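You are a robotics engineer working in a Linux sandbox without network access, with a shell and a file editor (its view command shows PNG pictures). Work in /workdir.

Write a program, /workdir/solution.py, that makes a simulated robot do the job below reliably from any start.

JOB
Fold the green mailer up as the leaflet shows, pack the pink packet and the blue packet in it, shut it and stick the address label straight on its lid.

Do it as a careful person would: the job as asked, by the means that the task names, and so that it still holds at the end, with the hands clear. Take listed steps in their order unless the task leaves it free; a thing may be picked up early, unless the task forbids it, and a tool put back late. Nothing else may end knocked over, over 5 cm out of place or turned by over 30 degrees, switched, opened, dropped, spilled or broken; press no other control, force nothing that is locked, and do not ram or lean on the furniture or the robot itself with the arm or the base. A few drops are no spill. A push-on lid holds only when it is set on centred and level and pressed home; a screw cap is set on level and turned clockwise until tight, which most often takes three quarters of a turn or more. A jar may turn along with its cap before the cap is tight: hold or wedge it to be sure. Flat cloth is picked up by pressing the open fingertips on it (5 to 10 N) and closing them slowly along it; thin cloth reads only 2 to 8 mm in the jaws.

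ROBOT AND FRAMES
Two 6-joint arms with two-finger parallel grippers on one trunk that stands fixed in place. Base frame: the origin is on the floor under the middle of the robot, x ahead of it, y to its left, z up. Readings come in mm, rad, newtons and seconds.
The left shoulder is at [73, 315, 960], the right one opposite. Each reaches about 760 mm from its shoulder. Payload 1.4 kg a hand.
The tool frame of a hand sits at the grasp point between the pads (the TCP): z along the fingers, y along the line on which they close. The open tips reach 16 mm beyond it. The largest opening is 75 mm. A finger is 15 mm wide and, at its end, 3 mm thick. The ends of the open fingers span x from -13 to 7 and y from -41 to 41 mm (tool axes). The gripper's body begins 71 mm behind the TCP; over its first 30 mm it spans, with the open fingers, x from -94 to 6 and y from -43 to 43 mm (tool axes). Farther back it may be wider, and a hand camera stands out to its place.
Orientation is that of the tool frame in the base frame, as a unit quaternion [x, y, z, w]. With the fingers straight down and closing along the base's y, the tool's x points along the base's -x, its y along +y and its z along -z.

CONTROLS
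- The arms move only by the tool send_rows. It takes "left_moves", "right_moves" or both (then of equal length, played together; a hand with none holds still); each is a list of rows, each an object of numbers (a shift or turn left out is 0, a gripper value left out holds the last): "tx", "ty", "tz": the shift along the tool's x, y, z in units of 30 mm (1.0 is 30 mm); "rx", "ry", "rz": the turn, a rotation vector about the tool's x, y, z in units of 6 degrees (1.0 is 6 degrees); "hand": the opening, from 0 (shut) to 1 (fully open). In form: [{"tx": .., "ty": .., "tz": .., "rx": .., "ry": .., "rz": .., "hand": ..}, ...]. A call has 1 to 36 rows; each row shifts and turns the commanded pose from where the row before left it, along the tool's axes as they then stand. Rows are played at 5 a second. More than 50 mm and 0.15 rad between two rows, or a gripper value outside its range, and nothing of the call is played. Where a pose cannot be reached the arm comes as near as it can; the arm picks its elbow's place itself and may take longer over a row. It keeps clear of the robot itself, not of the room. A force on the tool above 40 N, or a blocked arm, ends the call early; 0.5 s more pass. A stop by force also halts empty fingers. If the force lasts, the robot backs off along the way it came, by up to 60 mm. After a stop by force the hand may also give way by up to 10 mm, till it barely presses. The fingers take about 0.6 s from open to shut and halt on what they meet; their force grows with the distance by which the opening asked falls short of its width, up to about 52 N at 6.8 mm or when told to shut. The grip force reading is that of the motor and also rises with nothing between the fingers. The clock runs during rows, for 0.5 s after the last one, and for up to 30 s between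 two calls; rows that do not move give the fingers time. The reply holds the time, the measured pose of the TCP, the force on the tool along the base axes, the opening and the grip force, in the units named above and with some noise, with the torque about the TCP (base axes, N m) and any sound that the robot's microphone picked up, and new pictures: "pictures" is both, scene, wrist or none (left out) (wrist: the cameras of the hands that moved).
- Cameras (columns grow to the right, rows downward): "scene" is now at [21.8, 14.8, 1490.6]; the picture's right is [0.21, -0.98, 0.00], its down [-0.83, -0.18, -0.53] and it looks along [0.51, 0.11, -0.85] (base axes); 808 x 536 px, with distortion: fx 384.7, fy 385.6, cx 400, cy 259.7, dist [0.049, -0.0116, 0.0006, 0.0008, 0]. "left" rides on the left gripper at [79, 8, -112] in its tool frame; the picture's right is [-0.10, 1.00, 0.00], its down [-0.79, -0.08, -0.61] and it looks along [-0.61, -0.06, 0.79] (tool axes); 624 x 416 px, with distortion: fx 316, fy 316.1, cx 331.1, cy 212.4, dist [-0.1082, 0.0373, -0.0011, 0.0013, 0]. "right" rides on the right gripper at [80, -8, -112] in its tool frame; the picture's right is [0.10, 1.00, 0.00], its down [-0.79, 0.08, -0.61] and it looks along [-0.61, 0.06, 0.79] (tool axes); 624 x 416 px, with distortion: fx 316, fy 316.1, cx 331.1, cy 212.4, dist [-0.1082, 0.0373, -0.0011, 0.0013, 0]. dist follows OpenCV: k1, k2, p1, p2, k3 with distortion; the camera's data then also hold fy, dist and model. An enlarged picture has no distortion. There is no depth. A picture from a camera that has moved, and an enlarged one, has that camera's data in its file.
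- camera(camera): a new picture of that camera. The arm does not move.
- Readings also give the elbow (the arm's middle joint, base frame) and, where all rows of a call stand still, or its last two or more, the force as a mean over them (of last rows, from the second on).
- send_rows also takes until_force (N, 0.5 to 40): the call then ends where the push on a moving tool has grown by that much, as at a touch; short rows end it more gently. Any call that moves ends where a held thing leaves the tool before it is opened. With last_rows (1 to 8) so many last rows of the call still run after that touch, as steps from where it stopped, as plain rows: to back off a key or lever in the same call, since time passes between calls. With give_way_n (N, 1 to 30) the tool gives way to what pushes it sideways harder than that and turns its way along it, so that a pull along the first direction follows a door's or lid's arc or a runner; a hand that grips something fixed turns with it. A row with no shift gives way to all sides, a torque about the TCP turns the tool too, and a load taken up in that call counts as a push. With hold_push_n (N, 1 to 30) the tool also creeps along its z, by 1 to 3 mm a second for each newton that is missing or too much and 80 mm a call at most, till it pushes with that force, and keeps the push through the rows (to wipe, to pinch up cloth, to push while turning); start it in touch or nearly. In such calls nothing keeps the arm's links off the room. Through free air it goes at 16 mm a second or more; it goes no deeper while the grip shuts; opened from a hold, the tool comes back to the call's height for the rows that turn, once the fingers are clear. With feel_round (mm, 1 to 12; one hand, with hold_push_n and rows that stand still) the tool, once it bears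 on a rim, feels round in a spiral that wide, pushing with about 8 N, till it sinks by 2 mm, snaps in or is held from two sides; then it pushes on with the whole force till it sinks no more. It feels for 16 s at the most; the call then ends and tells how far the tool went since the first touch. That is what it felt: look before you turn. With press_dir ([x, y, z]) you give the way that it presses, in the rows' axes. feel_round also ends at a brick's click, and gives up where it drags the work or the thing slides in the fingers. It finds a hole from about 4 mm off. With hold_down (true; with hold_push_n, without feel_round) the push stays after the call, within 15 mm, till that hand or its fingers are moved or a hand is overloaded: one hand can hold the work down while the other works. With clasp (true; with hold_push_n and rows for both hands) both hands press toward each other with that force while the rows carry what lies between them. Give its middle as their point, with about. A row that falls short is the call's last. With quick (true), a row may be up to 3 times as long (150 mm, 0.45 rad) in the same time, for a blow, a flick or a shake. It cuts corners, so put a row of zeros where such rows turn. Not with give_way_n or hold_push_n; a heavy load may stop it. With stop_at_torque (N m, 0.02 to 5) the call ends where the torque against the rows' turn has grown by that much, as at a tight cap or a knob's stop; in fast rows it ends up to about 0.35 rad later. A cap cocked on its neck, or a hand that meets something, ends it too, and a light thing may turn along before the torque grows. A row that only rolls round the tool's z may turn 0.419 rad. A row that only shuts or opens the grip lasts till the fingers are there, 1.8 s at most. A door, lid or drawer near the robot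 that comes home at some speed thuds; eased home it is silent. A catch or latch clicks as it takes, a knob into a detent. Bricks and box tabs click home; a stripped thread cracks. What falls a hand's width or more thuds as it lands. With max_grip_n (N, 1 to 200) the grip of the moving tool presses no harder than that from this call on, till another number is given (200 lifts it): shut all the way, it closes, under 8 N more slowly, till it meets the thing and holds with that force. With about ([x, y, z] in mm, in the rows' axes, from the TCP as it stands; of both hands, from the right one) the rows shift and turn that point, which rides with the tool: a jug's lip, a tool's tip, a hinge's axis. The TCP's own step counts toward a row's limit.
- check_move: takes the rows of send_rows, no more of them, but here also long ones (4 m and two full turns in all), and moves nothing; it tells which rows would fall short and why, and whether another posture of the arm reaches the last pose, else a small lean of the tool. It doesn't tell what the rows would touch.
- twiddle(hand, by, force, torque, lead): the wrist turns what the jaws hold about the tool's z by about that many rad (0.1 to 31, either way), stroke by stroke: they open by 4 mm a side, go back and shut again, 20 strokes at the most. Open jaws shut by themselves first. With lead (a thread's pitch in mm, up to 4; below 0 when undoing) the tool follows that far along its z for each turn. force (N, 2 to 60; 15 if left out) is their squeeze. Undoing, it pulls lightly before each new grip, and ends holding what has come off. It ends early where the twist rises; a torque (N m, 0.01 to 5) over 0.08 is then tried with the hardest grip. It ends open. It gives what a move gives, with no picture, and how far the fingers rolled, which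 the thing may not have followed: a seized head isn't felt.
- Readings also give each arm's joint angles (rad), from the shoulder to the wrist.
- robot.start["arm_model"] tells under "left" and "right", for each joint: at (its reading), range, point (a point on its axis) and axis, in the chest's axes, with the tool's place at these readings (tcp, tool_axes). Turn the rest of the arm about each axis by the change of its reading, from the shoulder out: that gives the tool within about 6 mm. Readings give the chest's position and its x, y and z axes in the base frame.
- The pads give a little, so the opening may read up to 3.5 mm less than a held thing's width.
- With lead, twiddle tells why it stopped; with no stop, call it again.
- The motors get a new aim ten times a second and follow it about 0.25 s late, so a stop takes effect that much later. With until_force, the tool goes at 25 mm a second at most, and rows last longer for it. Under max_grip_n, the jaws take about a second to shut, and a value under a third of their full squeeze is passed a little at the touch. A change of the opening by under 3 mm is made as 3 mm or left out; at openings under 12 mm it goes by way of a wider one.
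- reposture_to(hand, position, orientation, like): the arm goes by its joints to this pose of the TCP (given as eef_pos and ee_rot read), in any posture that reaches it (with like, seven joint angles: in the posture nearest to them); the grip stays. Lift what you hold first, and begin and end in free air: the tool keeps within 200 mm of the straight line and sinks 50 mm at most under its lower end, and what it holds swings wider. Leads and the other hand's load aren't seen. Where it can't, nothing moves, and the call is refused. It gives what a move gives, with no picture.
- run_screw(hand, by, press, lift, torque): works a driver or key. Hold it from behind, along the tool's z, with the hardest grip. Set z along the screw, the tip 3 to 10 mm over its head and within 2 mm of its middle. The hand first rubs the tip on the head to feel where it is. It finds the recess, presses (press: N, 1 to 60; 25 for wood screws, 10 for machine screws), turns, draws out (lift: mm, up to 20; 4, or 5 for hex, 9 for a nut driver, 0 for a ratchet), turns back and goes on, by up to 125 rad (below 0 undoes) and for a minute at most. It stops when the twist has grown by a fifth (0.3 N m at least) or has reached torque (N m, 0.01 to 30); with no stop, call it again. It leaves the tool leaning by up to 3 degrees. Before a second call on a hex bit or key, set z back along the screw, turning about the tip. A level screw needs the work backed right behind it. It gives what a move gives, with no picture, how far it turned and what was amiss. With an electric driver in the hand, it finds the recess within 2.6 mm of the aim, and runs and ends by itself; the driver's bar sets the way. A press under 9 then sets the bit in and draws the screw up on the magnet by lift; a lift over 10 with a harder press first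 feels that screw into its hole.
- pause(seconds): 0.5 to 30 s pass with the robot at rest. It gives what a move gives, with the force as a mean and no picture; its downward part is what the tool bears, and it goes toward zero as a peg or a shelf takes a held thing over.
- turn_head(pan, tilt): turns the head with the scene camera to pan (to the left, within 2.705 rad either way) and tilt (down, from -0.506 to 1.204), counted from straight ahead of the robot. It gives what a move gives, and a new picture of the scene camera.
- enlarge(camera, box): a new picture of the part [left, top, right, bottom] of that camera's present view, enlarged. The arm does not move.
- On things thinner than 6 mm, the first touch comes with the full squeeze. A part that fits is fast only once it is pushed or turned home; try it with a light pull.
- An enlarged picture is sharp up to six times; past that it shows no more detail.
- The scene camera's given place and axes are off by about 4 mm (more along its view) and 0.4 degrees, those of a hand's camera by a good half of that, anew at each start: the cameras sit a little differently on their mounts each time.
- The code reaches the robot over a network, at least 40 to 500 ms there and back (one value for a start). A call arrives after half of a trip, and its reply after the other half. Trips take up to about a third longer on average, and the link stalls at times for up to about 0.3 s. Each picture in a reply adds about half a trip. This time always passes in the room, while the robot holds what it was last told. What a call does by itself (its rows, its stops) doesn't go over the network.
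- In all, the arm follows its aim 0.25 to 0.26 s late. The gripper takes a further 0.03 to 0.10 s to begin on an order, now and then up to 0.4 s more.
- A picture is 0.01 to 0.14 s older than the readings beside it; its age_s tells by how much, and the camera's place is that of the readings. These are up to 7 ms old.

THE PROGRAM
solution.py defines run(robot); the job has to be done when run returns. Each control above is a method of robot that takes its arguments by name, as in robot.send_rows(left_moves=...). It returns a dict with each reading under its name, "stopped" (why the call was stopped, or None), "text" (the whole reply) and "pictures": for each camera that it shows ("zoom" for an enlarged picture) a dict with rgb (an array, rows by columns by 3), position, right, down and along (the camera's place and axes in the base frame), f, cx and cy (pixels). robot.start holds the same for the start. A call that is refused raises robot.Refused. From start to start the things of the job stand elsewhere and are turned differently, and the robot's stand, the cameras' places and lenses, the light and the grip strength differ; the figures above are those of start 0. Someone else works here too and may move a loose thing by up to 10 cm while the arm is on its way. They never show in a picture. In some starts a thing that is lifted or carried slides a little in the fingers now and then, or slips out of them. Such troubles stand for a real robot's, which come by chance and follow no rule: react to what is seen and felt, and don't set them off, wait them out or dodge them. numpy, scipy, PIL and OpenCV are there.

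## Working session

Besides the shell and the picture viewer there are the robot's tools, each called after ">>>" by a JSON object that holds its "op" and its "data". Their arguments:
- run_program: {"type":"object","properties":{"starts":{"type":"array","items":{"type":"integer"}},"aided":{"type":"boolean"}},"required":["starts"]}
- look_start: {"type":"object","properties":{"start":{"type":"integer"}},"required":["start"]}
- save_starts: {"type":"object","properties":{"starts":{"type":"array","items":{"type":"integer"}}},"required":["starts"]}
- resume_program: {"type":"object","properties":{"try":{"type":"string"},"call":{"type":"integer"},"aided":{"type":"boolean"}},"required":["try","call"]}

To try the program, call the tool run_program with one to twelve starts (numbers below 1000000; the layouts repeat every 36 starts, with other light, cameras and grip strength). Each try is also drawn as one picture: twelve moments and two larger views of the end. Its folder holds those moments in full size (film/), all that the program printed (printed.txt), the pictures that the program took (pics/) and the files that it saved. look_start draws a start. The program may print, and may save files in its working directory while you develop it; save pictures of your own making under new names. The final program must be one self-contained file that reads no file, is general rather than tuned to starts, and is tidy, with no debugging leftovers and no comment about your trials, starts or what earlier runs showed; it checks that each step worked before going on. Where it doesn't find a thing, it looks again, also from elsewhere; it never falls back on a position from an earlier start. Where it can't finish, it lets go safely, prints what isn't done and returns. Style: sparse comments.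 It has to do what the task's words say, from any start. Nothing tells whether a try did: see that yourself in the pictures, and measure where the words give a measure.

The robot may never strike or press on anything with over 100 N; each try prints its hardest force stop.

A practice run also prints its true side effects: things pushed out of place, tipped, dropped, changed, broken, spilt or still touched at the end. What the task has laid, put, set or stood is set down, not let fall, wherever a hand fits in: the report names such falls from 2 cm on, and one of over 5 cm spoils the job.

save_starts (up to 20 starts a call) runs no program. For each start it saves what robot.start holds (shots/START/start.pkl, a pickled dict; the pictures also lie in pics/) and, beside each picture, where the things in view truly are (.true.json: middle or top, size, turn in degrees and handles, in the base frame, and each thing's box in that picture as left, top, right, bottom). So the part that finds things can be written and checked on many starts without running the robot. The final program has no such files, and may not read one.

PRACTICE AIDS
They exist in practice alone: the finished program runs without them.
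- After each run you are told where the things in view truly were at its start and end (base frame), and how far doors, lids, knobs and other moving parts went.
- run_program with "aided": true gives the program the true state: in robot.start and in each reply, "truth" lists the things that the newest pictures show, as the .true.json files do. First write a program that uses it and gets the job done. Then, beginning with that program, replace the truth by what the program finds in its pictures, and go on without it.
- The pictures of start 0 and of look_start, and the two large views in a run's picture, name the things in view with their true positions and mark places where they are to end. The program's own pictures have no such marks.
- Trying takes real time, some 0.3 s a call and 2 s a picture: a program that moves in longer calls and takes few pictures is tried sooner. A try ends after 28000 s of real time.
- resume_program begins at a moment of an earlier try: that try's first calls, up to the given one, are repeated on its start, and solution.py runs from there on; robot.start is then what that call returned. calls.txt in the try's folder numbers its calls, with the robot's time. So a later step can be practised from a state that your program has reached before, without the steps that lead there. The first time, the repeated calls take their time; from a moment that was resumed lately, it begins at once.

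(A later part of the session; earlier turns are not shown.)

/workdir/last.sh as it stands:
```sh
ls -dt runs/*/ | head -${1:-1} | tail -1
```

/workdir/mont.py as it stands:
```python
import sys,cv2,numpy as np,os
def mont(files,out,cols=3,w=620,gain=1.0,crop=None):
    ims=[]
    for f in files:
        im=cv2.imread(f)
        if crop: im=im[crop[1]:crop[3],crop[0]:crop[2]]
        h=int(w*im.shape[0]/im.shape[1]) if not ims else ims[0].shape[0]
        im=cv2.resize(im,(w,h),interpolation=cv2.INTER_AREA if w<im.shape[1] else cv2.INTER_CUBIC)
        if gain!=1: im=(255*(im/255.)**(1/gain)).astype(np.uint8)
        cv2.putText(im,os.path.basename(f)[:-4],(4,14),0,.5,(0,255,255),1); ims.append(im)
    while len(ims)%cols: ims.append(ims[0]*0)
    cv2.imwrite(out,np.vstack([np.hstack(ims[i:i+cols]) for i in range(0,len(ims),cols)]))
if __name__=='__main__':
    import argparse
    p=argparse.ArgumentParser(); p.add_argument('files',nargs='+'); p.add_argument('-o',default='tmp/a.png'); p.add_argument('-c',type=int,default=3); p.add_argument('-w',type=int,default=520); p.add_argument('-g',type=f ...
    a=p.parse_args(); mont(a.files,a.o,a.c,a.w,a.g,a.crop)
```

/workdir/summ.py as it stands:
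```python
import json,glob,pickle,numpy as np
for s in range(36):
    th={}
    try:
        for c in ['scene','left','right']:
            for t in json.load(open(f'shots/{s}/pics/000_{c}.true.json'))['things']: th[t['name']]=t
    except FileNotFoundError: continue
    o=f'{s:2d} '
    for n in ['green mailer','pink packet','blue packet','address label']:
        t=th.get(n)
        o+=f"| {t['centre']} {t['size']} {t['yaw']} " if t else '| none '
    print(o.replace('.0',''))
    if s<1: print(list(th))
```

```bash
cd /workdir && cat src/fold.py src/x1.py src/g1.py src/dev2.py src/cal25.py
```

```text
def gripping(u, v, heading, camera=1):
    """Fingers flat on both faces of the unfolded blank, their tips at (u, v)."""
    return aimed([u, v, CARD / 2], [cos(heading), sin(heading), 0], [camera * sin(heading), -camera * cos(heading), 0])


def tipped(point, axis, degrees):
    return nudge(np.r_[NONE, math.radians(degrees) * unit(axis)], np.array(point, float))


def rested(place, angles):
    return shifted(place, UP * (TABLE + CARD / 2 - apply(place, card_points(tuple(angles.items())))[:, 2].min()))


PIN = [(20, -10, 45), (35, 15, 55), (0, -40, 30), (90, -20, 130)]
# The three crease angles of a side wall; the hand's lean and opening; its push on the card and toward the box.
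ROLL = [(40, 0, 0, 55, 0, 0.8, 0), (58, 2, 1, 55, 0, 1.3, 0), (76, 3, 2, 55, 0, 1.5, 0), (90, 6, 5, 55, 0, 2.2, 0),
        (91, 8, 7, 55, 70, 2.3, 0), (92, 18, 15, 50, 70, 3.2, 0), (89, 30, 25, 45, 70, 3.4, -0.5), (85, 42, 35, 40, 70, 3.6, -0.3),
        (83, 54, 45, 34, 68, 3.8, 0), (83, 63, 55, 26, 60, 4.0, 1), (84, 70, 65, 18, 50, 4.0, 2.5), (86, 76, 72, 10, 38, 4.0, 3.5)]


class Folder(Mover):
    def nudging(self, angles, panel, creases, along, depth, R, opening=0.0, finger=0, free=1):
        """A fingertip on a panel's outer face, `depth` in from its edge, holding the creases at these angles."""
        angles = {**self.angles, **angles}
        _, crease, away, _ = PANELS[panel]
        T = panel_pose(panel, angles)
        out, normal = T[:3, :2] @ away, T[:3, 2]
        edge = apply(T, [*(crease + np.multiply(away, panel_size(panel)[1]) + along * np.abs(away[::-1])), 0])
        flanks = np.concatenate([(FINGER[4:8] * [1, s, 1] - TIP) @ R.T for s in ([finger] if finger else [1, -1])])
        ride = np.clip(np.arctan2(flanks @ normal, flanks @ out).max(), 0, 1.2) if R[:, 2] @ out < 0 else 0
        corner = 5.5 * abs(R[:, 0] @ normal) + (1.2 if finger else 2.5) * abs(R[:, 1] @ normal)
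        tip = edge - depth * (math.cos(ride) * out + math.sin(ride) * normal) - corner * normal
        contact = edge if ride else tip
        lines = [crease_line(name, angles) for name in creases]
        levers = np.array([cross(axis, contact - point) for point, axis in lines])
        moments = [crease_moment(name, angles[name], self.angles[name]) for name in creases]
        force = np.linalg.solve(levers.T @ levers + 60 * np.eye(3), levers.T @ moments)
        at, turned = TIP + [0, finger * (opening / 2 + 1.2), 0], self.place[:3, :3]
        axes = np.array([normal, out, cross(normal, out)]) @ turned.T
        return Touch(self.place @ posed(R, tip, at), opening, turned @ force, at, (), axes, free, depth + 10)

    def pinch(self, arm):
        self.hold(arm, 1, 0, max_grip_n=200)
        if not 1.0 < arm.opening < 5.0:
            raise Failed(f"the {arm.name} hand did not get hold of the card")

    def pinning(self, side, u, right, back, spin):
        pose = self.place @ posed(leaning(right, back, spin, side), [side * u, 0, CARD + 2])
        return {self.hand(side): Touch(pose, force=-20 * UP, near=25)}

    def front_grip(self, place, angles, u, slant, side=1):
        pose = place @ panel_pose("front", {**self.angles, **angles}) @ gripping(side * u, -82, 90 + side * slant, side)
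        return Touch(pose, at=apply(inverse(pose) @ place, [side * u, -59, 0]), on=("front", ("front ear", side)))

    def grasp(self, arm, touch, away, opening=40):
        self.approach(arm, backed(touch, NONE, opening=opening), away)
        self.pinch(arm)

    def raise_front(self):
        left, right = self.arms

        def pushed(angle, u, lean, back, *pin):
            touch = self.nudging({"front": angle}, "front", ["front"], u, np.interp(angle, [35, 60], [8, 15]), leaning(lean, back, 90), 28, 1)
            held = Touch(self.place @ posed(leaning(*pin, -1), [-18, 32, CARD + 2]), force=-20 * UP, near=25)
            return self.stage({right: touch, left: held}, {"front": angle})

        rest = self.angles["front"]
        settings = self.plan("raise the front wall", lambda *s: [pushed(a, *s) for a in (rest, 90, 158)], [(35, 10, 55), (25, 0, 45), (-30, -45, -25)] + PIN[1:])
        first = pushed(rest, *settings).hands
        self.travel(right, self.resting(right))
        self.press({left: first[left]})
        self.approach(right, backed(first[right], -10 * self.place[:3, 1]), 45 * UP)
        self.glide({right: first[right]}, step=4)
        self.guide([{right: pushed(a, *settings).hands[right]} for a in (*range(22, 143, 12), 150, 158) if a > rest])
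        self.snap("front", "right")
        self.robot.pause(seconds=18)
        self.angles.update({"front": 93, ("front ear", 1): -22, ("front ear", -1): -22})
        free = backed(pushed(85, *settings).hands[right], NONE)
        self.glide({right: pushed(128, *settings).hands[right]}, {right: free}, {right: backed(free, -45 * free.pose[:3, 2])}, rows=3)
        self.leave(left, 80 * UP)

    def raise_back(self, target):
        left, right = self.arms
        start, broken = self.place, 30.0

        def lifting(angle, u, slant, *pin):
            place, angles = start @ tipped([0, 59, CARD / 2], [-1, 0, 0], angle), {"back": angle, "front": min(self.angles["front"], 104 - angle)}
            grip = self.front_grip(place, angles, u, slant)
            force = place[:3, 2] * (crease_moment("back", angle, 0) / 118 + 0.2)
            held = Touch(start @ posed(leaning(*pin, -1), [-45, 76, CARD + 2]), force=-14 * UP, near=25)
            return self.stage({right: grip._replace(force=force, axes=place[:3, [2, 1, 0]].T, free=1), left: held}, angles, place)

        def both(place, angles, u, slant, v, skew, loaded=False):
            angles = {**self.angles, **angles}
            lid = place @ panel_pose("lid", angles) @ gripping(-60, v, -skew)
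            crease = apply(inverse(lid) @ place, crease_line("lid", angles)[0] + [u, 0, 0])
            wall = (place @ panel_pose("back", angles))[:3, [2, 1, 0]].T
            bend, unbend = crease_moment("back", angles["back"], broken), crease_moment("lid", angles["lid"], 0)
            pushes = [(bend - unbend) / 63, min(-bend / 118 - 0.5, (bend - unbend) / 63 * cos(angles["back"]))]
            force = np.linalg.lstsq([wall[0], place[:3, 2]], pushes, rcond=None)[0] * loaded
            counter = -force * [1, 1, angles["back"] < 80] - loaded * UP * (angles["back"] >= 80)
            return self.stage({left: Touch(lid, 0, force, crease, ("lid", ("wing", -1)), wall, 1),
                               right: self.front_grip(place, angles, u, slant)._replace(force=counter, axes=place[:3, [1, 0, 2]].T, free=1)},
                              angles, place)

        def taking(tilt, roll, yaw, pull, sag, *grips):
            R = turn(UP, yaw) @ turn([0, 1, 0], roll) @ turn([-1, 0, 0], tilt + 0.8 * roll + broken)
            angles = {**self.angles, "front": 85 - sag, "back": broken}
            return both(rested(target @ posed(R, [0, -59 - pull, 0], [0, -59, 0]), angles), angles, *grips)

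        def bending(angle, *grips):
            return both(target, {"front": np.interp(angle, [95, 157], [82, 66]), "back": angle, "lid": np.interp(angle, [95, 157], [0, -50])}, *grips, loaded=True)

        def lowering(share, take, *grips):
            angles = {**self.angles, "front": 82, "back": 80}
            angles = {name: angle + share * (angles[name] - angle) for name, angle in take.angles.items()}
            return both(rested(blend(take.place, target, share), angles), angles, *grips, loaded=True)

        def stages(*settings):
            take, grips = taking(*settings), settings[5:]
            wide = take.hands[left]._replace(opening=WIDEST)
            eased = both(target, {"back": 92, "lid": -22}, *grips)
            out = backed(eased.hands[left], -85 * eased.hands[left].pose[:3, 2], opening=WIDEST)
            return [take._replace(hands={**take.hands, left: t}) for t in (wide, backed(wide, -85 * take.place[:3, 0]))] + [
                lowering(0.35, take, *grips), lowering(0.7, take, *grips), bending(110, *grips), bending(157, *grips), eased._replace(hands={left: out})]

        settings = self.plan("raise the back wall", stages, [
            (5, -5, 30), (15, 0, 35), (0, -40, 40), (0, -60, 100), (15, 0, 30), (10, -30, 50), (25, -10, 45), (180, 160, 205), (20, -10, 40)])
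        grips = settings[5:]
        pin = self.plan("break the back crease", lambda *s: [lifting(a, *grips[:2], *s) for a in (0, 58)], [(40, 15, 60), (0, -30, 40), (60, -30, 130)])
        flat = lifting(0, *grips[:2], *pin).hands
        self.grasp(right, flat[right], -60 * flat[right].pose[:3, 2])
        self.press({left: flat[left]})
        self.guide([{right: lifting(a, *grips[:2], *pin).hands[right]} for a in (8, 18, 28, 38, 48, 58)], limit=3)
        self.snap("broken")
        self.glide(*[{right: backed(lifting(a, *grips[:2], *pin).hands[right], NONE)} for a in (48, 39, broken)])
        rests, eased, take = self.angles, lifting(broken, *grips[:2], *pin), taking(*settings)
        self.place, self.angles = eased.place, eased.angles
        self.leave(left, -90 * flat[left].pose[:3, 2])
        self.travel(left, self.resting(left))
        self.glide({right: take.hands[right]._replace(force=0.4 * UP)})
        self.settle(right, tries=1)
        self.place, self.angles = take.place, take.angles
        self.snap("lifted")
        self.grasp(left, take.hands[left], -85 * take.place[:3, 0], WIDEST)
        self.place, self.angles = target, rests
        self.glide(*[lowering(share, take, *grips).hands for share in np.linspace(0.1, 1, 10)])
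        self.snap("down")
        self.guide([bending(angle, *grips).hands for angle in (90, 104, 118, 130, 140, 149, 157)])
        self.snap("bent")
        self.robot.pause(seconds=18)
        self.angles.update({"back": 92, "lid": -22, ("back ear", 1): -22, ("back ear", -1): -22})
        rest = both(target, {}, *grips).hands
        self.glide(rest, rows=8)
        self.leave(left, -85 * rest[left].pose[:3, 2], WIDEST)
        self.leave(right, -60 * rest[right].pose[:3, 2], 30)

    def fold_ear(self, wall, side, holder):
        arm, ear, way = self.hand(side), (wall + " ear", side), 1 if wall == "back" else -1
        start = self.angles[ear]

        def touch(angle, right, back, spin, swing):
            R = turn(UP, -side * way * swing * (1 - angle / 145)) @ leaning(right, back, spin, side)
            push = self.nudging({ear: angle, wall: upright(angle)}, ear, [ear], way * 81, 17, R)
            return push._replace(force=0.85 * push.force - UP * np.interp(angle, [60, 110], [0, 1.2]))

        def upright(angle):
            return np.interp(angle, [0, 60], [self.angles[wall], 90])

        def stages(*settings):
            first = touch(start, *settings)
            return [self.stage({arm: backed(first, 30 * first.axes[1] - 10 * first.axes[0]), **holder})] + [
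                self.stage({arm: touch(a, *settings), **holder}, {ear: a, wall: upright(a)}) for a in (start, 40, 90, 145)]

        settings = self.plan("fold an ear", stages, [(45, 25, 72), (-10, -35, 35), (-40, -100, 130), (0, -30, 30)], [(50, 0, -80, 0), (65, 0, 20, 0)])
        first = touch(start, *settings)
        self.approach(arm, backed(first, -10 * first.axes[0]), 30 * first.axes[1])
        self.guide([{arm: touch(angle, *settings)} for angle in np.linspace(start, 145, 11)[1:]], limit=3)
        self.robot.pause(seconds=6)
        self.snap("ear", arm.name)
        self.angles[ear] = 82
        last = touch(62, *settings)
        self.glide(*[{arm: touch(angle, *settings)} for angle in (125, 105, 85)], {arm: backed(last, NONE)},
                   {arm: backed(last, -30 * last.pose[:3, 2])})

    def fold_ears(self, side):
        self.travel(self.hand(side), self.resting(self.hand(side)))
        holder = self.pinning(-side, *self.plan("hold the base", lambda *s: [self.stage(self.pinning(-side, *s))], PIN))
        self.press(holder)
        self.look()
        for wall in ("back", "front"):
            self.fold_ear(wall, side, holder)
        self.leave(self.hand(-side), 70 * UP)

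    def rock(self, side):
        """Bend a side flap up by tipping the box onto it."""
        arm = self.hand(side)

        def rocked(angle, u, slant, wall=self.angles["front"]):
            place = self.place @ tipped([side * 88.5, 0, CARD / 2], [0, side, 0], angle)
            grip = self.front_grip(place, {"front": wall}, u, slant, side)
            edge = apply(inverse(grip.pose) @ self.place, [side * 135, -50, 0])
            return self.stage({arm: grip._replace(force=-UP * min(4.5, angle / 4), at=edge)}, {("outer", side): angle}, place)

        settings = self.plan("tip the box", lambda *s: [rocked(a, *s) for a in (0, 55)], [(0, -45, 45), (-10, -35, 25)])
        level = rocked(0, *settings).hands[arm]
        self.travel(self.hand(-side), self.resting(self.hand(-side)))
        self.grasp(arm, level, -60 * level.pose[:3, 2], 30)
        self.glide(*[rocked(angle, *settings).hands for angle in (11, 22, 33, 44, 55, 55)])
        self.snap("rocked")
        self.glide(*[{arm: backed(rocked(angle, *settings).hands[arm], NONE)} for angle in (44, 33, 22, 11, 0)], rocked(0, *settings, 92).hands)
        self.angles["outer", side] = sprung_back(55)
        self.leave(arm, -60 * level.pose[:3, 2], 30)

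    def roll_side(self, side):
        arm = self.hand(side)
        outer, top, inner = (("outer", side), ("top", side), ("inner", side))
        self.travel(arm, self.resting(arm))

        def rolled(wall, strip, fold, lean, opening, push, inward, v, back, *pin):
            angles = {outer: wall, top: strip, inner: fold}
            touch = self.nudging(angles, inner, [inner], v, 22, leaning(lean, back, 0, side), opening, side, 1 + (strip > 25))
            touch = touch._replace(force=push * touch.axes[0] - inward * side * self.place[:3, 0])
            return self.stage({arm: touch, **self.pinning(-side, *pin)}, angles)

        course = [(self.angles[outer], 0, 0, 55, 0, 0, 0)] + ROLL
        settings = self.plan("roll a side wall", lambda *s: [rolled(*course[i], *s) for i in (0, 5, 8, 10, 12)], [(-5, -25, 10), (-20, -45, -5)] + PIN)
        self.press(self.pinning(-side, *settings[2:]))
        self.look()
        steps = [{arm: rolled(*state, *settings).hands[arm]} for state in course]
        first = steps[0][arm]
        self.approach(arm, backed(first, -8 * first.axes[0]), 45 * side * self.place[:3, 0])
        self.guide(steps[1:6], limit=1)
        self.snap("up", arm.name)
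        self.guide(steps[6:10], limit=3)
        self.snap("over", arm.name)
        self.guide(steps[10:], limit=3)
        self.snap("rolled", arm.name)
        self.lock_side(side, *settings[:2])
        self.angles.update({outer: 90, top: 90, inner: 90, ("front ear", side): 90, ("back ear", side): 90})
        self.leave(arm, 60 * UP, 25)
        self.snap("left", arm.name)
        self.leave(self.hand(-side), 70 * UP)
def lock_side(b,side,v,back):
    arm=b.hand(side)
    def S(lean,o,z=26,F=NONE): return Touch(b.place@posed(leaning(lean,back,0,side),[side*90,v,z],TIP-[0,side*max(o,9)/2,0]),o,F)
    def P(u,z,F=NONE): return Touch(b.place@posed(leaning(0,back,0,side),[side*u,v,z]),0,F)
    def tell(tag):
        log('   grip',b.reply[arm.name+'_grip_force'],'miss',b.place[:3,:3].T@arm.miss(),'F',b.place[:3,:3].T@arm.force,[k for k in b.reply if k[:4] not in('left','righ','ches')]); b.snap(tag,arm.name)
    b.glide({arm:S(0,0,F=-1*UP)},rows=6); tell('squeeze')
    b.glide({arm:S(16,0,F=4*UP)},rows=5); tell('lean16')
    b.glide({arm:S(0,0,F=-1*UP)},rows=4); tell('level')
    b.glide({arm:S(-6,0,F=-5*UP)},rows=4); tell('in')
    b.glide({arm:S(0,0)},{arm:P(85,26)._replace(opening=22)},{arm:P(85,78)._replace(opening=22)},{arm:P(82.5,78)},{arm:P(82.5,72)},rows=3); b.settle(arm); tell('above')
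    for f in (8,16,28): b.glide({arm:P(82.5,68,-f*UP)},rows=4); tell('press%d'%f)
    b.glide({arm:P(82.5,75)},rows=4)
Folder.lock_side=lock_side
def fix(b):
    b.__class__=globals().get('Job',Folder)
    if hasattr(b,'things'): return
    b.place=b.B; b.angles={**dict.fromkeys(PANELS,0.),'front':82}
    box=lambda x,y,yaw,a,c,h:apply(frame(rot_z(math.radians(yaw)),[x,y,740]),block((-a/2,a/2),(-c/2,c/2),(0,h)))
    b.things={'pink':box(367,291,-114,82,50,18),'blue':box(596,221,99,82,50,18),'feeder':box(570,-359,-86,120,150,75),'leaflet':np.array([[x+d*100,y,740+d*300] for x in(725,800) for y in(60,560) for d in(0,1)],float)}
    b.furnish(); b.cam={k:np.array(v) for k,v in CAM25.items()}
STAGES={'front':lambda b:(b.leave(b.left,10*UP),b.look(),b.raise_front()),
'back':lambda b:(b.travel(b.left,b.resting(b.left)),b.look(),b.raise_back(frame(rot_z(math.radians(-85)),[375,0,740])),b.look()),
'earsL':lambda b:b.fold_ears(-1),
'earsR':lambda b:b.fold_ears(1),
'rockR':lambda b:(b.look(),b.rock(1)),
'sideR':lambda b:b.roll_side(1),
'rockL':lambda b:(b.look(),b.rock(-1)),
'sideL':lambda b:(b.roll_side(-1),b.look())}
def run(robot): staged(robot,None,STAGES,fix)
import pickle, base64, sys, io, zlib, time
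np.set_printoptions(precision=1, suppress=True, linewidth=170)
LOG=None; DRY=False; T0=time.time(); NSNAP=[0]
def log(*a):
    global LOG
    LOG = LOG or open('log.txt', 'w'); print(*a, file=LOG, flush=True)
NAMES={'front wall':'front','back wall':'back','lid':'lid','tuck flap':'tuck'}
for _w,_s in(('right',1),('left',-1)):
    for _a,_b in(('front ear',)*2,('back ear',)*2,('lid wing','wing'),('outer wall','outer'),('wall top','top'),('inner wall','inner')): NAMES[f'{_w} {_a}']=(_b,_s)
def short(k): return k if isinstance(k,str) else 'LR'[k[1]>0]+''.join(w[0] for w in k[0].split())
def true_angles(r): return {NAMES[t['name'][13:]]:t['now'] for t in r.get('truth',[]) if 'now' in t and t['name'][13:] in NAMES}
def told(r):
    o=[f"{t['name'][:5]} {[round(c) for c in t['centre']]} {t['yaw']:.0f} tilt {t.get('tilt')}" for t in r.get('truth',[]) if t['name']=='green mailer']
    return ' '.join(o+['%s=%.0f'%(short(k),v) for k,v in sorted(true_angles(r).items(),key=lambda kv:short(kv[0])) if abs(v)>1.5])
def snap(b,tag,cam='scene'):
    if cam=='scene':
        c=b.cam; p=apply(b.place,[0,20,50])-c['position']; x,y=[c[k]+c['f']*(p@c[d])/(p@c['along']) for k,d in(('cx','right'),('cy','down'))]
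        r=b.robot.enlarge(camera=cam,box=[int(x-150),int(y-110),int(x+150),int(y+90)]); cam='zoom'
    else: r=b.robot.camera(camera=cam)
    cv2.imwrite(f's{NSNAP[0]:03d}_{tag}.png',r['pictures'][cam]['rgb'][:,:,::-1]); NSNAP[0]+=1
    log('*',tag,'t',b.reply.get('t'),told(r),'open',[a.opening for a in b.arms]); return r
def true_look(b):
    r=snap(b,'look')
    for t in r['truth']:
        if t['name']=='green mailer': b.place=frame(rot_z(math.radians(t['yaw'])),[*t['centre'][:2],740])
    b.angles.update(true_angles(r))
def trace(b,arm,t,miss,extra): log('   ',arm.name[0],'miss',miss,'F',t.axes@t.force,'extra',extra[:t.free],'read',-t.axes@arm.force)
def worst(make,settings,room):
    w={}
    for i,st in enumerate(make(*settings)):
        for k,v in margins(st,room).items():
            if v<12 and v<w.get(k,(99,))[0]: w[k]=(round(v),i)
    return w
def plan(b,what,make,ranges,others=()):
    t=time.time(); s,least=choose(make,b.room,ranges,others); log('plan',what,s,worst(make,s,b.room),'%.1fs'%(time.time()-t)); b.planned(what,make(*s))
    if least<-4 and not DRY: raise Failed('plan')
    return s
Mover.snap=snap; Mover.trace=trace; Mover.plan=plan; Mover.planned=lambda *a:None
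if not hasattr(Folder,'look'): Mover.look=true_look
_take=Body.take
def take(self,reply):
    odd=[l for l in reply['text'].split('\n') if not l.startswith(('t:','left_','right_','chest','head pan','taken')) and not('joints allow' in l and '[0.0, 0.0]' not in l and '[0.0, -0.0]' not in l) and 'times;' not in l]
    if odd: log('!!',reply.get('t'),' | '.join(odd)[:300])
    return _take(self,reply)
Body.take=take
class Counted:
    def __init__(self,robot,n=0): self._r,self._n=robot,n; self.start,self.Refused=robot.start,robot.Refused
    def __getattr__(self,name):
        f=getattr(self._r,name)
        def call(**k):
            self._n+=1; return f(**k)
        return call
class _P(pickle.Pickler):
    def persistent_id(self,o):
        if isinstance(o,Counted): return 'robot'
        if isinstance(o,type) and globals().get(o.__name__) is o and o.__module__==Body.__module__: return o.__name__
def checkpoint(b,name):
    f=io.BytesIO(); keep=b.reply; b.reply={k:v for k,v in keep.items() if k!='pictures'}; _P(f).dump(b); b.reply=keep
    pickle.dump((b.robot._n,zlib.compress(f.getvalue())),open(f'ck_{name}.pkl','wb')); log('== ck',name,'call',b.robot._n,'t',b.reply.get('t'),'real %.0f'%(time.time()-T0))
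def restore(robot):
    n,blob=pickle.loads(base64.b64decode(RESUME[1])); robot=Counted(robot,n)
    class U(pickle.Unpickler):
        def persistent_load(self,k): return robot if k=='robot' else globals()[k]
    return U(io.BytesIO(zlib.decompress(blob))).load()
def staged(robot,make,stages,fix=lambda b:None):
    names=list(stages)
    if RESUME: b=restore(robot); i=names.index(RESUME[2] or RESUME[0])
    else: b=make(Counted(robot)); i=0
    fix(b)
    for k,n in enumerate(names[i:]):
        if k: checkpoint(b,n)
        if n==UNTIL: return
        try: stages[n](b)
        except Failed as e:
            if DRY: raise
            log('FAILED',e); b.snap('failed'); break
    checkpoint(b,'end')
CAL={'left': [-0.0030519117538515255, 0.014566806192380774, -0.014395081122608953, -0.022264363153214076, -0.02933013940898483, -0.04249159485486987, -9.096757509497378, 2.0735108330327656, -1.7815188397179256, 0.0002206331142043561, -0.02010833000585454, 0.0030519217756951535, 0.2843578676149401, 0.4639066899944779, -3.305407114654704, 0.0010975998970572402, -0.0018436439030415663, -0.00014001750438530589], 'right': [0.006648172660228581, 0.009301360592267363, 0.006024101854230538, 0.06667583466278017, 0.03619329803889994, 0.059854713366353694, 15.35101330516578, -2.5566063359937505, -4.1487242719653, -0.0004237798329101193, -0.023703883759124956, 0.006648072223902304, 0.7186472847456206, -0.18232342214369843, -2.5764494758312604, -0.0019208113423070914, -0.0060560884004466475, 0.00044552063915297624]}
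def preset(b):
    for a in b.arms:
        p=np.array(CAL[a.name]); a.offset=p[:6]; a.base=nudge(p[6:12],a.shoulder); a.mount=nudge(p[12:18],[79,0,-112])
CAM25={'position': [22.4, -3.2, 1489.7], 'right': [-0.0467, -0.9989, 0.0], 'down': [-0.8555, 0.04, -0.5163], 'along': [0.5158, -0.0241, -0.8564], 'f': 373.3, 'cx': 400.0, 'cy': 259.7}
```

```bash
cd /workdir && cat build.py dry.py rep.sh; echo ------; cat src/ex.py
```

```text
"""build.py part... [@RUN:checkpoint[:stage]] [-until]"""
import sys,glob,base64,pickle
parts=[a for a in sys.argv[1:] if a[0] not in '@-']; res=[a for a in sys.argv[1:] if a[0]=='@']; until=[a[1:] for a in sys.argv[1:] if a[0]=='-']
s='\n\n'.join(open(f'src/{n}.py').read() for n in parts)
if 'dev' in parts or 'dev2' in parts:
    r=None
    if res:
        run,ck,*st=res[0][1:].split(':'); run,_,start=run.partition('.'); d=glob.glob(f'runs/{int(run):03d}_start{start or "*"}')[0]; raw=open(f'{d}/ck_{ck}.pkl','rb').read()
        r=(ck,base64.b64encode(raw).decode(),st[0] if st else None); print('resume',d,'call',pickle.loads(raw)[0])
    s+=f'\nRESUME={r!r}\nUNTIL={until[0] if until else None!r}\n'
open('solution.py','w').write(s)
"""dry.py [words]: runs solution.py on a kinematic stand-in; prints plans and tight spots; draws the planned stages whose title has one of the words."""
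import sys,pickle,numpy as np,cv2,os
from scipy.spatial import ConvexHull
G={'__name__':'sol'}; exec(compile(open('/workdir/solution.py').read(),'/workdir/solution.py','exec'),G); globals().update({k:v for k,v in G.items() if k!='__name__'})
SHOTS=[]
def draw(b,st,tag):
    polys=[]
    for n,T in folded(st.angles).items():
        o=np.array(PANELS[n][3],float); polys.append((apply(st.place@T,np.c_[o,np.full(len(o),1.5)]),(70,170,70)))
    sol=[(apply(t.pose,V),(200,140,90) if a.side>0 else (90,140,220)) for a,t in st.hands.items() for V in hand_shape(t.opening).solids]+[(V,(170,170,170)) for k,V in b.things.items() if k!='leaflet']
    for V,col in sol:
        h=ConvexHull(V)
        for s,e in zip(h.simplices,h.equations): polys.append((V[s],tuple(float(c*(.65+.35*e[:3]@[-.4,.3,.85])) for c in col)))
    ims=[]; u=unit(st.place[:3,0]*[1,1,0]); v=np.cross(UP,u)
    for right,up in((u,v),(u,UP),(v,UP)):
        near=np.cross(right,up); im=np.full((250,310,3),245,np.uint8); c=st.place[:3,3]+30*v+[0,0,110]
        for V,col in sorted(polys,key=lambda p:(p[0]@near).mean()):
            p=np.c_[155+(V-c)@right*.6,150-(V-c)@up*.6].round().astype(np.int32); cv2.fillPoly(im,[p],col)
            if len(V)>3: cv2.polylines(im,[p],True,(0,70,0),1)
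        ims.append(im)
    cv2.putText(ims[0],tag,(4,16),0,.5,(0,0,0)); SHOTS.append(np.vstack(ims))
def planned(b,what,stages):
    if any(w in what for w in sys.argv[1:]):
        for st in stages: draw(b,st,what)
ROWS=[0]
def play(self,paths,grips=None,leads=None,**o):
    st=self.parted(paths,grips or{},leads or{}); n=len(next(iter(st.values()))); ROWS[0]+=n*.2+.8
    for a in paths:
        for r in self.rows(a,st[a]):
            d=30*np.linalg.norm([r['tx'],r['ty'],r['tz']]); t=np.radians(6)*np.linalg.norm([r['rx'],r['ry'],r['rz']])
            if d>49 or t>.147: print('ROW TOO LONG',d,t)
        a.q=a.aim+FLEX*a.lead/(1/STIFFNESS+FLEX); a.opening=max(a.grip*75,2.2)
    return True
class Fake:
    start=pickle.load(open('/workdir/shots/25/start.pkl','rb')); Refused=Exception
    def __getattr__(s,n): return lambda **k:s.start
Body.play=play; Body.settle=lambda *a,**k:None; Mover.planned=planned
Mover.snap=Mover.trace=Mover.look=lambda *a,**k:None
G['log']=print; G['checkpoint']=lambda b,n:print('==',n,'%.0f s'%ROWS[0]); G['DRY']=True
os.chdir('/workdir/tmp')
try: G['run'](Fake())
finally:
    if SHOTS: cv2.imwrite('/workdir/tmp/a.png',np.hstack(SHOTS[:6]))
# rep.sh [regex from which traces are shown] [first pic] [n pics]: log of the last run + montage
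d=$(sh last.sh); awk "/${1:-NEVER}/{f=1} f||!/^    /" $d/log.txt | cut -c1-170; python3 mont.py $(ls $d/s0*.png | tail -n +$((${2:-0}+1)) | head -${3:-12}) -c 4 -w 440
------
def make(robot):
    b=Body(robot); preset(b); b.angles={}; return b
def both(b,TL,TR,n): b.play({a:[a.solve(blend(a.goal,T,(i+1)/n)) for i in range(n)] for a,T in zip(b.arms,(TL,TR))})
def along(heading,pitch):
    """fingers' direction and camera side for a hand pitched toward heading (mailer frame, 0=+u)"""
    return [cos(heading)*sin(pitch),sin(heading)*sin(pitch),-cos(pitch)],[-cos(heading),-sin(heading),0]
def drag(b):
    L,R=b.arms
    HL=aimed([-70,30,3],[sin(35),0,-cos(35)],[0,-1,0]); HR=aimed([70,30,3],[-sin(35),0,-cos(35)],[0,-1,0])
    b.B=B=frame(rot_z(-math.pi/2),[390,-8.6,740])
    b.swing({L:L.solve(shifted(B@HL,[0,0,60])),R:R.solve(shifted(B@HR,[0,0,60]))},{L:0,R:0})
    both(b,shifted(B@HL,[0,0,-12]),shifted(B@HR,[0,0,-12]),8)
    B2=shifted(B,[50,0,0])
    both(b,shifted(B2@HL,[0,0,-12]),shifted(B2@HR,[0,0,-12]),8)
    both(b,shifted(B2@HL,[0,0,80]),shifted(B2@HR,[0,0,80]),8)
    b.B=shifted(B,[25,0,0]); b.B=true_blank(b)
def pin(b,a,H,force,grip=0):
    b.swing({a:a.solve(shifted(H,[0,0,45]))},{a:grip}); b.move(a,shifted(H,[0,0,4])); b.settle(a)
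    b.push(a,[H],[0,0,-force]); show(b,'pin',a)
def unpin(b,a,up=60):
    b.push(a,[],[0,0,0],rows=3); b.move(a,shifted(a.goal,[0,0,up]))
def watcher(b,a,eye,target,up=(0,0,1)):
    """put the hand camera at eye looking at target (mailer frame)"""
    C=np.array([79,8*a.side,-112.]); look=unit([-.61,-.06*a.side,.79]); down=unit([-.79,-.08*a.side,-.61]); down=unit(down-look*(down@look))
    d=unit(np.subtract(target,eye)); dn=-unit(np.array(up,float)-d*(d@up))
    Rm=np.column_stack([d,dn,np.cross(d,dn)])@np.column_stack([look,down,np.cross(look,down)]).T
    return b.B@frame(Rm,np.array(eye)-Rm@C)
def wrench(a):
    """force and torque exerted about the tip from joint trail"""
    tau=(a.joints_for(a.sent)-a.q-LAG*a.way)*STIFFNESS
    return tau
UP=np.array([0,0,1.])
def turn(axis,deg): return rot_exp(math.radians(deg)*unit(axis))
def edge_lift(b,a,crease,out,length,cam,pitch=0,top=32,H=24,N=14):
    B=b.B; out=np.array(out,float); crease=np.array(crease,float); axis=np.cross(out,UP)
    R0=aimed([0,0,0],-UP,cam)[:3,:3]@rot_y(-math.radians(pitch)); s=np.sign(R0[:,1]@out)
    o=min(72,length+10); x=1+min(4,pitch/4)
    IN=np.array([x,-s*(o/2+1),14.5]); OUT=np.array([x,s*o/2,14.5])
    def pose(t,p,at): Rm=turn(axis,t)@R0; return B@frame(Rm,p-Rm@at)
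    O=lambda d,w:pose(-6,crease+out*(length+d)+UP*w,OUT)
    E=lambda t,w=3:pose(t,crease+out*(length-4-o)+UP*w,IN)
    b.swing({a:a.solve(O(8,40))},{a:o/75}); b.move(a,O(8,5)); b.settle(a)
    b.move(a,O(7,1)); b.settle(a,tries=2); b.move(a,O(-3,1),step=2); b.settle(a,tries=2); show(b,'nudged',a)
    b.move(a,E(-2.5),turn=.02); b.push(a,[E(-2.5)],[0,0,-H],IN+[0,s*6,0]); show(b,'down',a)
    b.hold(a,3,0,max_grip_n=N); show(b,'shut',a)
    b.push(a,[E(t) for t in np.arange(1,top+.1,3)],[0,0,-H],IN); show(b,'up',a); snap(b,'up',a.name)
    b.hold(a,2,min(1,(o+4)/75)); b.push(a,[E(top-8,6)],[0,0,0],rows=3); b.play({a:[a.solve(E(10,45))]},{a:1},max_grip_n=200); snap(b,'free',a.name)
def place(b,x,y,yaw,pts=((-125,0),(125,0)),H=7):
    B=b.B; y0=math.atan2(B[1,0],B[0,0]); y1=math.radians(yaw)
    def at(s): return frame(rot_z(y0+s*wrap(y1-y0)),B[:3,3]+s*(np.array([x,y,740])-B[:3,3]))
    tip=lambda a,s,w=3:apply(at(s),[*pts[a.side<0],w])
    def Q(a,s,w): return a.solve(aimed(tip(a,s,w),[.25,-.25*a.side,-1],[-1,0,0]))
    def go(ss,ws,fs):
        P={a:[Q(a,s,w) for s,w in zip(ss,ws)] for a in b.arms}
        b.play(P,None,{a:[a.lean(q,f*(D[a]-UP*H)) for q,f in zip(P[a],fs)] for a in b.arms})
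    b.swing({a:Q(a,0,50) for a in b.arms},{a:0 for a in b.arms}); D={a:np.zeros(3) for a in b.arms}
    go([0]*5,[30,15,6,3,3],[0,0,0,.5,1])
    n=int(max(np.linalg.norm(tip(a,1)-tip(a,0)) for a in b.arms)/15)+1
    D={a:unit(tip(a,.1)-tip(a,0))*.5*H for a in b.arms}
    for s in list(np.arange(1,n+1)/n)+[1]*3:
        go([s,s],[3,3],[1,1])
        for a in b.arms:
            d=D[a]+.7*a.shortfall()*[1,1,0]; D[a]=d*min(1,1.2*H/np.linalg.norm(d))
    show(b,'dragged',*b.arms); go([1]*5,[3,3,20,45,70],[.5,0,0,0,0])
    b.B=at(1); b.B=true_blank(b)
def moment(k,a,rest=0): return k*max(0,min(a-rest,.44*a+5))
def arc(b,a,pose,angles,hinge,axis,torque,at=TIP,key=None,band=(-5,5),limit=5,tol=4):
    B=b.B; h=apply(B,hinge); ax=B[:3,:3]@unit(axis); slip=np.zeros(2); extra=0.
    def polar(p): d=p-h; r=d-ax*(d@ax); return np.linalg.norm(r),d@ax,unit(r)
    for i,t in enumerate(angles):
        T=pose(t); rho,along_,rad=polar(apply(T,at)); tang=np.cross(ax,rad); last=i==len(angles)-1
        for k in range(6 if last else 3):
            b.stride(a,shifted(T,rad*slip[0]+ax*slip[1]),(torque(t)/(rho+slip[0])+extra)*tang,at,1 if k else 2)
            r1,a1,rad1=polar(apply(a.pose,at)); lag=-rho*math.atan2(rad1@tang,rad1@rad)
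            if DRY: lag=0
            else: slip=np.clip([r1-rho,a1-along_],[band[0],-5],[band[1],5])
            extra=np.clip(extra+lag*(.8/(tang@a.give(at)@tang+1)+.04),-limit,limit)
            log('  arc%d'%t,'lag %.1f rho %.1f ax %.1f F %.1f extra %.1f'%(lag,r1,a1-along_,torque(t)/rho,extra))
            if lag<(1.5 if last else tol): break
        if key: b.angles[key]=t
        if DRY: show(b,'arc%d'%t,a)
        if lag>15: snap(b,'failed',a.name); raise Failed('arc')
```

```bash
cd /workdir && cat runs/054_start25/log.txt | tail -40; ls runs/054_start25; python3 summ.py
```

```text
    r miss [-2.7 -1.1  5.4] F [ 2.3  0.  -0. ] extra [-1.] read [ 1.5 -1.8  0.5]
    r miss [-3.1 -1.2  5.9] F [ 2.3  0.  -0. ] extra [-1.] read [ 0.8  1.1 -1.3]
    r miss [-2.2 -1.7  5.6] F [ 2.3  0.  -0. ] extra [-1.] read [ 0.7  0.8 -2.6]
    r miss [-1.8 -2.7  5.4] F [ 2.3  0.  -0. ] extra [-1.] read [ 0.4  1.1 -0.9]
* up t 472.6 green [377, 2, 741] -83 tilt 0 Lbe=84 Lfe=85 Rbe=90 Rfe=90 Ri=9 Ro=90 Rt=11 back=82 front=88 open [0.0, 69.7]
    r miss [-1.7  2.6  2.8] F [ 3.2 -0.  -0. ] extra [-0.6] read [1.5 0.1 0.7]
    r miss [1.5 1.  2.5] F [ 3.1 -0.4  0. ] extra [-0.2 -0.2] read [1.3 0.1 1.6]
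    r miss [2.2 1.5 2.8] F [ 3.5 -0.3  0. ] extra [ 0.3 -0.2] read [ 1.5 -0.7  1.4]
    r miss [-2.6  6.7  2.8] F [ 3.8  0.  -0. ] extra [0.1 0.7] read [2.9 0.5 0.8]
    r miss [-2.5  5.8  3.1] F [ 3.8  0.  -0. ] extra [-0.1  1.4] read [2.8 2.  0.1]
    r miss [-2.5  5.3  3.5] F [ 3.8  0.  -0. ] extra [-0.4  1.9] read [3.  0.3 0.5]
    r miss [-1.9  4.7  2.7] F [ 3.8  0.  -0. ] extra [-0.6  2.4] read [ 1.4  1.  -0.4]
    r miss [-1.5  2.7  3.5] F [ 3.8  0.  -0. ] extra [-0.9  2.3] read [3.  1.5 0.8]
* over t 480.9 green [377, 2, 741] -83 tilt 0 Lbe=84 Lfe=85 Rbe=92 Rfe=89 Ri=9 Ro=87 Rt=85 back=83 front=88 open [0.0, 66.9]
    r miss [0.4 1.8 3.1] F [3.6 0.9 0. ] extra [0.2 0.6] read [4.9 2.  2. ]
    r miss [ 1.5 -1.3  3.3] F [2.4 1.9 0. ] extra [0.4 0.2] read [ 3.7  1.7 -0.9]
    r miss [ 4.  -0.7  3.5] F [1.2 2.1 0. ] extra [ 0.9 -0. ] read [0.2 1.6 1.3]
    r miss [ 3.  -0.2  3.5] F [1.2 2.1 0. ] extra [ 1.3 -0.1] read [ 2.   1.2 -0. ]
    r miss [ 2.2 -0.3  3. ] F [1.2 2.1 0. ] extra [ 1.6 -0.2] read [2.2 1.5 1.1]
    r miss [-1.5 -0.9  3. ] F [1.2 2.1 0. ] extra [ 1.4 -0.5] read [1.8 0.8 0.3]
* rolled t 486.8 green [377, 2, 741] -83 tilt 0 Lbe=84 Lfe=85 Rbe=89 Rfe=89 Ri=51 Ro=89 Rt=96 back=85 front=88 open [0.0, 37.8]
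   grip 54.5 miss [ 5.4  5.  -3.7] F [ 4.  -4.3  5.7] ['stopped', 'text', 't', 'head pan, tilt', 'truth', 'pictures']
* squeeze t 489.1 green [377, 2, 741] -83 tilt 0 Lbe=84 Lfe=85 Rbe=89 Rfe=90 Ri=67 Ro=89 Rt=95 back=86 front=88 open [0.0, 19.6]
   grip 54.7 miss [ 1.1  3.6 -4. ] F [-7.2  1.6  1.2] ['stopped', 'text', 't', 'head pan, tilt', 'truth', 'pictures']
* lean16 t 491.4 green [377, 2, 741] -84 tilt 0 Lbe=84 Lfe=85 Rbe=89 Rfe=90 Ri=100 Ro=89 Rt=72 back=86 front=88 open [0.0, 15.1]
   grip 54.7 miss [-0.4  4.4 -4.9] F [ 0.  -2.9  3.7] ['stopped', 'text', 't', 'head pan, tilt', 'truth', 'pictures']
* level t 493.6 green [377, 2, 741] -84 tilt 0 Lbe=84 Lfe=85 Rbe=90 Rfe=90 Ri=108 Ro=90 Rt=72 back=86 front=87 open [0.0, 8.4]
   grip 55.0 miss [ 1.3  4.8 -5.1] F [ 6.2 -2.8 11.7] ['stopped', 'text', 't', 'head pan, tilt', 'truth', 'pictures']
* in t 495.3 green [377, 2, 741] -84 tilt 0 Lbe=84 Lfe=85 Rbe=90 Rfe=90 Ri=104 Ro=90 Rt=76 back=86 front=87 open [0.0, 9.2]
   grip 42.1 miss [-0.4 -0.7 -0.5] F [-0.6 -0.7  0.9] ['stopped', 'text', 't', 'head pan, tilt', 'truth', 'pictures']
* above t 499.6 green [377, 2, 741] -84 tilt 0 Lbe=84 Lfe=85 Rbe=90 Rfe=90 Ri=102 Ro=90 Rt=78 back=86 front=87 open [0.0, 0.0]
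!! 501.2 heard: click, click
   grip 42.1 miss [-0.5  1.8 -0.7] F [-0.8  0.8  9.4] ['stopped', 'text', 't', 'head pan, tilt', 'heard', 'truth', 'pictures']
* press8 t 501.2 green [377, 2, 741] -84 tilt 0 Lbe=84 Lfe=85 Rbe=90 Rfe=90 Ri=98 Ro=90 Rt=81 back=88 front=88 open [0.0, 0.0]
   grip 42.9 miss [0.6 2.6 0.8] F [ 1.   0.6 16.7] ['stopped', 'text', 't', 'head pan, tilt', 'truth', 'pictures']
* press16 t 502.9 green [377, 2, 741] -84 tilt 0 Lbe=84 Lfe=85 Rbe=90 Rfe=90 Ri=91 Ro=90 Rt=88 back=88 front=88 open [0.0, 0.0]
   grip 42.3 miss [1.1 6.  7.4] F [-2.1  2.8 26.2] ['stopped', 'text', 't', 'head pan, tilt', 'truth', 'pictures']
* press28 t 504.5 green [377, 2, 741] -84 tilt 0 Lbe=84 Lfe=85 Rbe=90 Rfe=90 Ri=86 Ro=90 Rt=95 back=88 front=88 open [0.0, 0.0]
* left t 508.2 green [377, 2, 741] -84 tilt 0 Lbe=84 Lfe=85 Rbe=90 Rfe=90 Ri=86 Ro=90 Rt=94 back=88 front=88 open [0.0, 24.9]
== ck rockL call 303 t 510.7 real 105
calls.txt
ck_rockL.pkl
film
film.png
log.txt
pics
printed.txt
s000_look.png
s001_up.png
s002_over.png
s003_rolled.png
s004_squeeze.png
s005_lean16.png
s006_level.png
s007_in.png
s008_above.png
s009_press8.png
s010_press16.png
s011_press28.png
s012_left.png
solution.py
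 0 | [430, 100, 742] [176, 118, 3] -122 | [414, 411, 749] [82, 50, 18] 113 | [561, 435, 749] [82, 50, 18] -86 | [653, -192, 815] [100, 92, 0] -121 
['green mailer', 'pink packet', 'green mailer inside', 'blue packet', 'address label', 'green mailer right inner wall', 'green mailer right wall top', 'green mailer right front ear', 'green mailer right outer wall', 'green mailer right back ear', 'green mailer front wall', 'green mailer back wall', 'green mailer right lid wing', 'green mailer left front ear', 'green mailer lid', 'green mailer left outer wall']
 1 | [377, -92, 741] [176, 118, 3] -89 | [364, 213, 749] [82, 50, 18] -16 | [454, 333, 749] [82, 50, 18] 12 | [414, -404, 815] [100, 92, 0] -73 
 2 | [411, -113, 741] [176, 118, 3] -120 | [587, 105, 749] [82, 50, 18] 84 | [511, 258, 749] [82, 50, 18] 47 | [604, -450, 815] [100, 92, 0] -104 
 3 | [419, -120, 742] [176, 118, 3] -89 | [240, 92, 749] [82, 50, 18] 17 | [358, 181, 749] [82, 50, 18] -41 | [419, -448, 815] [100, 92, 0] -70 
 4 | [508, -123, 742] [176, 118, 3] 8 | [577, 227, 749] [82, 50, 18] -63 | [428, 245, 749] [82, 50, 18] -33 | [441, -462, 815] [100, 92, 0] -72 
 5 | [364, -8, 742] [176, 118, 3] -2 | [286, 386, 749] [82, 50, 18] 111 | [451, 397, 749] [82, 50, 18] -107 | [395, -253, 815] [100, 92, 0] -109 
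 6 | [439, 66, 742] [176, 118, 3] -87 | [293, 384, 749] [82, 50, 18] 34 | [441, 268, 752] [82, 50, 18] -117 | [540, -277, 815] [100, 92, 0] -57 
 7 | [484, -113, 742] [176, 118, 3] -120 | [351, 186, 749] [82, 50, 18] 98 | [498, 286, 749] [82, 50, 18] -90 | [427, -411, 815] [100, 92, 0] -98 
 8 | [350, -8, 741] [176, 118, 3] -91 | [356, 340, 749] [82, 50, 18] 138 | [517, 209, 749] [82, 50, 18] -39 | [591, -331, 815] [100, 92, 0] -93 
 9 | [321, -78, 741] [176, 118, 3] -73 | [318, 300, 749] [82, 50, 18] -88 | [428, 393, 749] [82, 50, 18] -37 | [453, -270, 815] [100, 92, 0] -115 
10 | [396, -167, 742] [176, 118, 3] 30 | [372, 278, 749] [82, 50, 18] -53 | [493, 213, 749] [82, 50, 18] -2 | [415, -412, 815] [100, 92, 0] -71 
11 | [291, -127, 741] [176, 118, 3] -124 | [425, 162, 749] [82, 50, 18] -113 | [298, 149, 749] [82, 50, 18] 90 | [215, -498, 815] [100, 92, 0] -83 
12 | [393, -107, 741] [176, 118, 3] -57 | [340, 386, 749] [82, 50, 18] 166 | [467, 262, 749] [82, 50, 18] -14 | [540, -362, 815] [100, 92, 0] -64 
13 | [262, 51, 741] [176, 118, 3] -90 | [260, 275, 752] [82, 50, 18] 151 | [402, 276, 749] [82, 50, 18] -61 | [490, -376, 815] [100, 92, 0] -70 
14 | [402, -167, 741] [176, 118, 3] -131 | [444, 182, 749] [82, 50, 18] -141 | [542, 79, 749] [82, 50, 18] -20 | [424, -445, 815] [100, 92, 0] -135 
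15 | [414, -119, 742] [176, 118, 3] 53 | [300, 194, 749] [82, 50, 18] 147 | [453, 172, 749] [82, 50, 18] -168 | [555, -394, 815] [100, 92, 0] -60 
16 | [422, 19, 741] [176, 118, 3] -101 | [418, 415, 749] [82, 50, 18] -9 | [523, 308, 749] [82, 50, 18] -142 | [390, -309, 815] [100, 92, 0] -78 
17 | [441, 16, 742] [176, 118, 3] 132 | [265, 335, 749] [82, 50, 18] -41 | [391, 377, 749] [82, 50, 18] 142 | [431, -332, 815] [100, 92, 0] -67 
18 | [437, 10, 742] [176, 118, 3] 1 | [276, 454, 749] [82, 50, 18] 28 | [403, 393, 749] [82, 50, 18] 63 | [455, -195, 815] [100, 92, 0] -95 
19 | [478, -121, 742] [176, 118, 3] 3 | [407, 319, 749] [82, 50, 18] -148 | [544, 274, 749] [82, 50, 18] -17 | [436, -360, 815] [100, 92, 0] -90 
20 | [292, 103, 742] [176, 118, 3] -93 | [502, 311, 749] [82, 50, 18] -19 | [245, 272, 752] [82, 50, 18] -2 | [327, -263, 815] [100, 92, 0] -113 
21 | [555, -184, 742] [176, 118, 3] 38 | [433, 166, 749] [82, 50, 18] -124 | [454, 323, 749] [82, 50, 18] 146 | [636, -414, 815] [100, 92, 0] -119 
22 | [258, -178, 741] [176, 118, 3] -97 | [263, 212, 749] [82, 50, 18] -2 | [482, 59, 749] [82, 50, 18] 129 | [331, -516, 815] [100, 92, 0] -100 
23 | [412, -130, 741] [176, 118, 3] -128 | [411, 222, 749] [82, 50, 18] 30 | [531, 218, 749] [82, 50, 18] 109 | [544, -412, 815] [100, 92, 0] -113 
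24 | [436, -132, 741] [176, 118, 3] -105 | [416, 154, 749] [82, 50, 18] 43 | [543, 253, 749] [82, 50, 18] 24 | [624, -416, 815] [100, 92, 0] -122 
25 | [390, -9, 742] [176, 118, 3] -90 | [367, 291, 749] [82, 50, 18] -114 | [596, 221, 749] [82, 50, 18] 99 | [543, -362, 815] [100, 92, 0] -86 
26 | [477, -65, 741] [176, 118, 3] -118 | [556, 313, 749] [82, 50, 18] 113 | [649, 197, 749] [82, 50, 18] -134 | [544, -396, 815] [100, 92, 0] -82 
27 | [535, -111, 742] [176, 118, 3] 85 | [475, 291, 749] [82, 50, 18] 174 | [516, 187, 749] [82, 50, 18] -34 | [389, -369, 815] [100, 92, 0] -124 
28 | [376, 46, 741] [176, 118, 3] -101 | [546, 224, 749] [82, 50, 18] 124 | [393, 351, 749] [82, 50, 18] -81 | [507, -321, 815] [100, 92, 0] -119 
29 | [466, -84, 741] [176, 118, 3] -117 | [374, 210, 749] [82, 50, 18] -122 | [562, 274, 749] [82, 50, 18] -114 | [440, -447, 815] [100, 92, 0] -71 
30 | [384, -34, 742] [176, 118, 3] 133 | [333, 243, 749] [82, 50, 18] 161 | [494, 350, 749] [82, 50, 18] -51 | [523, -282, 815] [100, 92, 0] -130 
31 | [408, 77, 741] [176, 118, 3] -127 | [470, 357, 749] [82, 50, 18] 62 | [572, 190, 752] [82, 50, 18] -88 | [466, -357, 815] [100, 92, 0] -72 
32 | [431, -192, 742] [176, 118, 3] 30 | [280, 202, 749] [82, 50, 18] -103 | [328, 321, 749] [82, 50, 18] 37 | [401, -422, 815] [100, 92, 0] -69 
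33 | [397, 99, 742] [176, 118, 3] -124 | [346, 318, 749] [82, 50, 18] 11 | [521, 385, 749] [82, 50, 18] -151 | [403, -238, 815] [100, 92, 0] -99 
34 | [450, 72, 742] [176, 118, 3] -129 | [327, 400, 749] [82, 50, 18] 59 | [487, 391, 749] [82, 50, 18] 136 | [394, -340, 815] [100, 92, 0] -71 
35 | [446, -103, 742] [176, 118, 3] -125 | [461, 283, 749] [82, 50, 18] -135 | [608, 197, 749] [82, 50, 18] -55 | [456, -352, 815] [100, 92, 0] -121 
```

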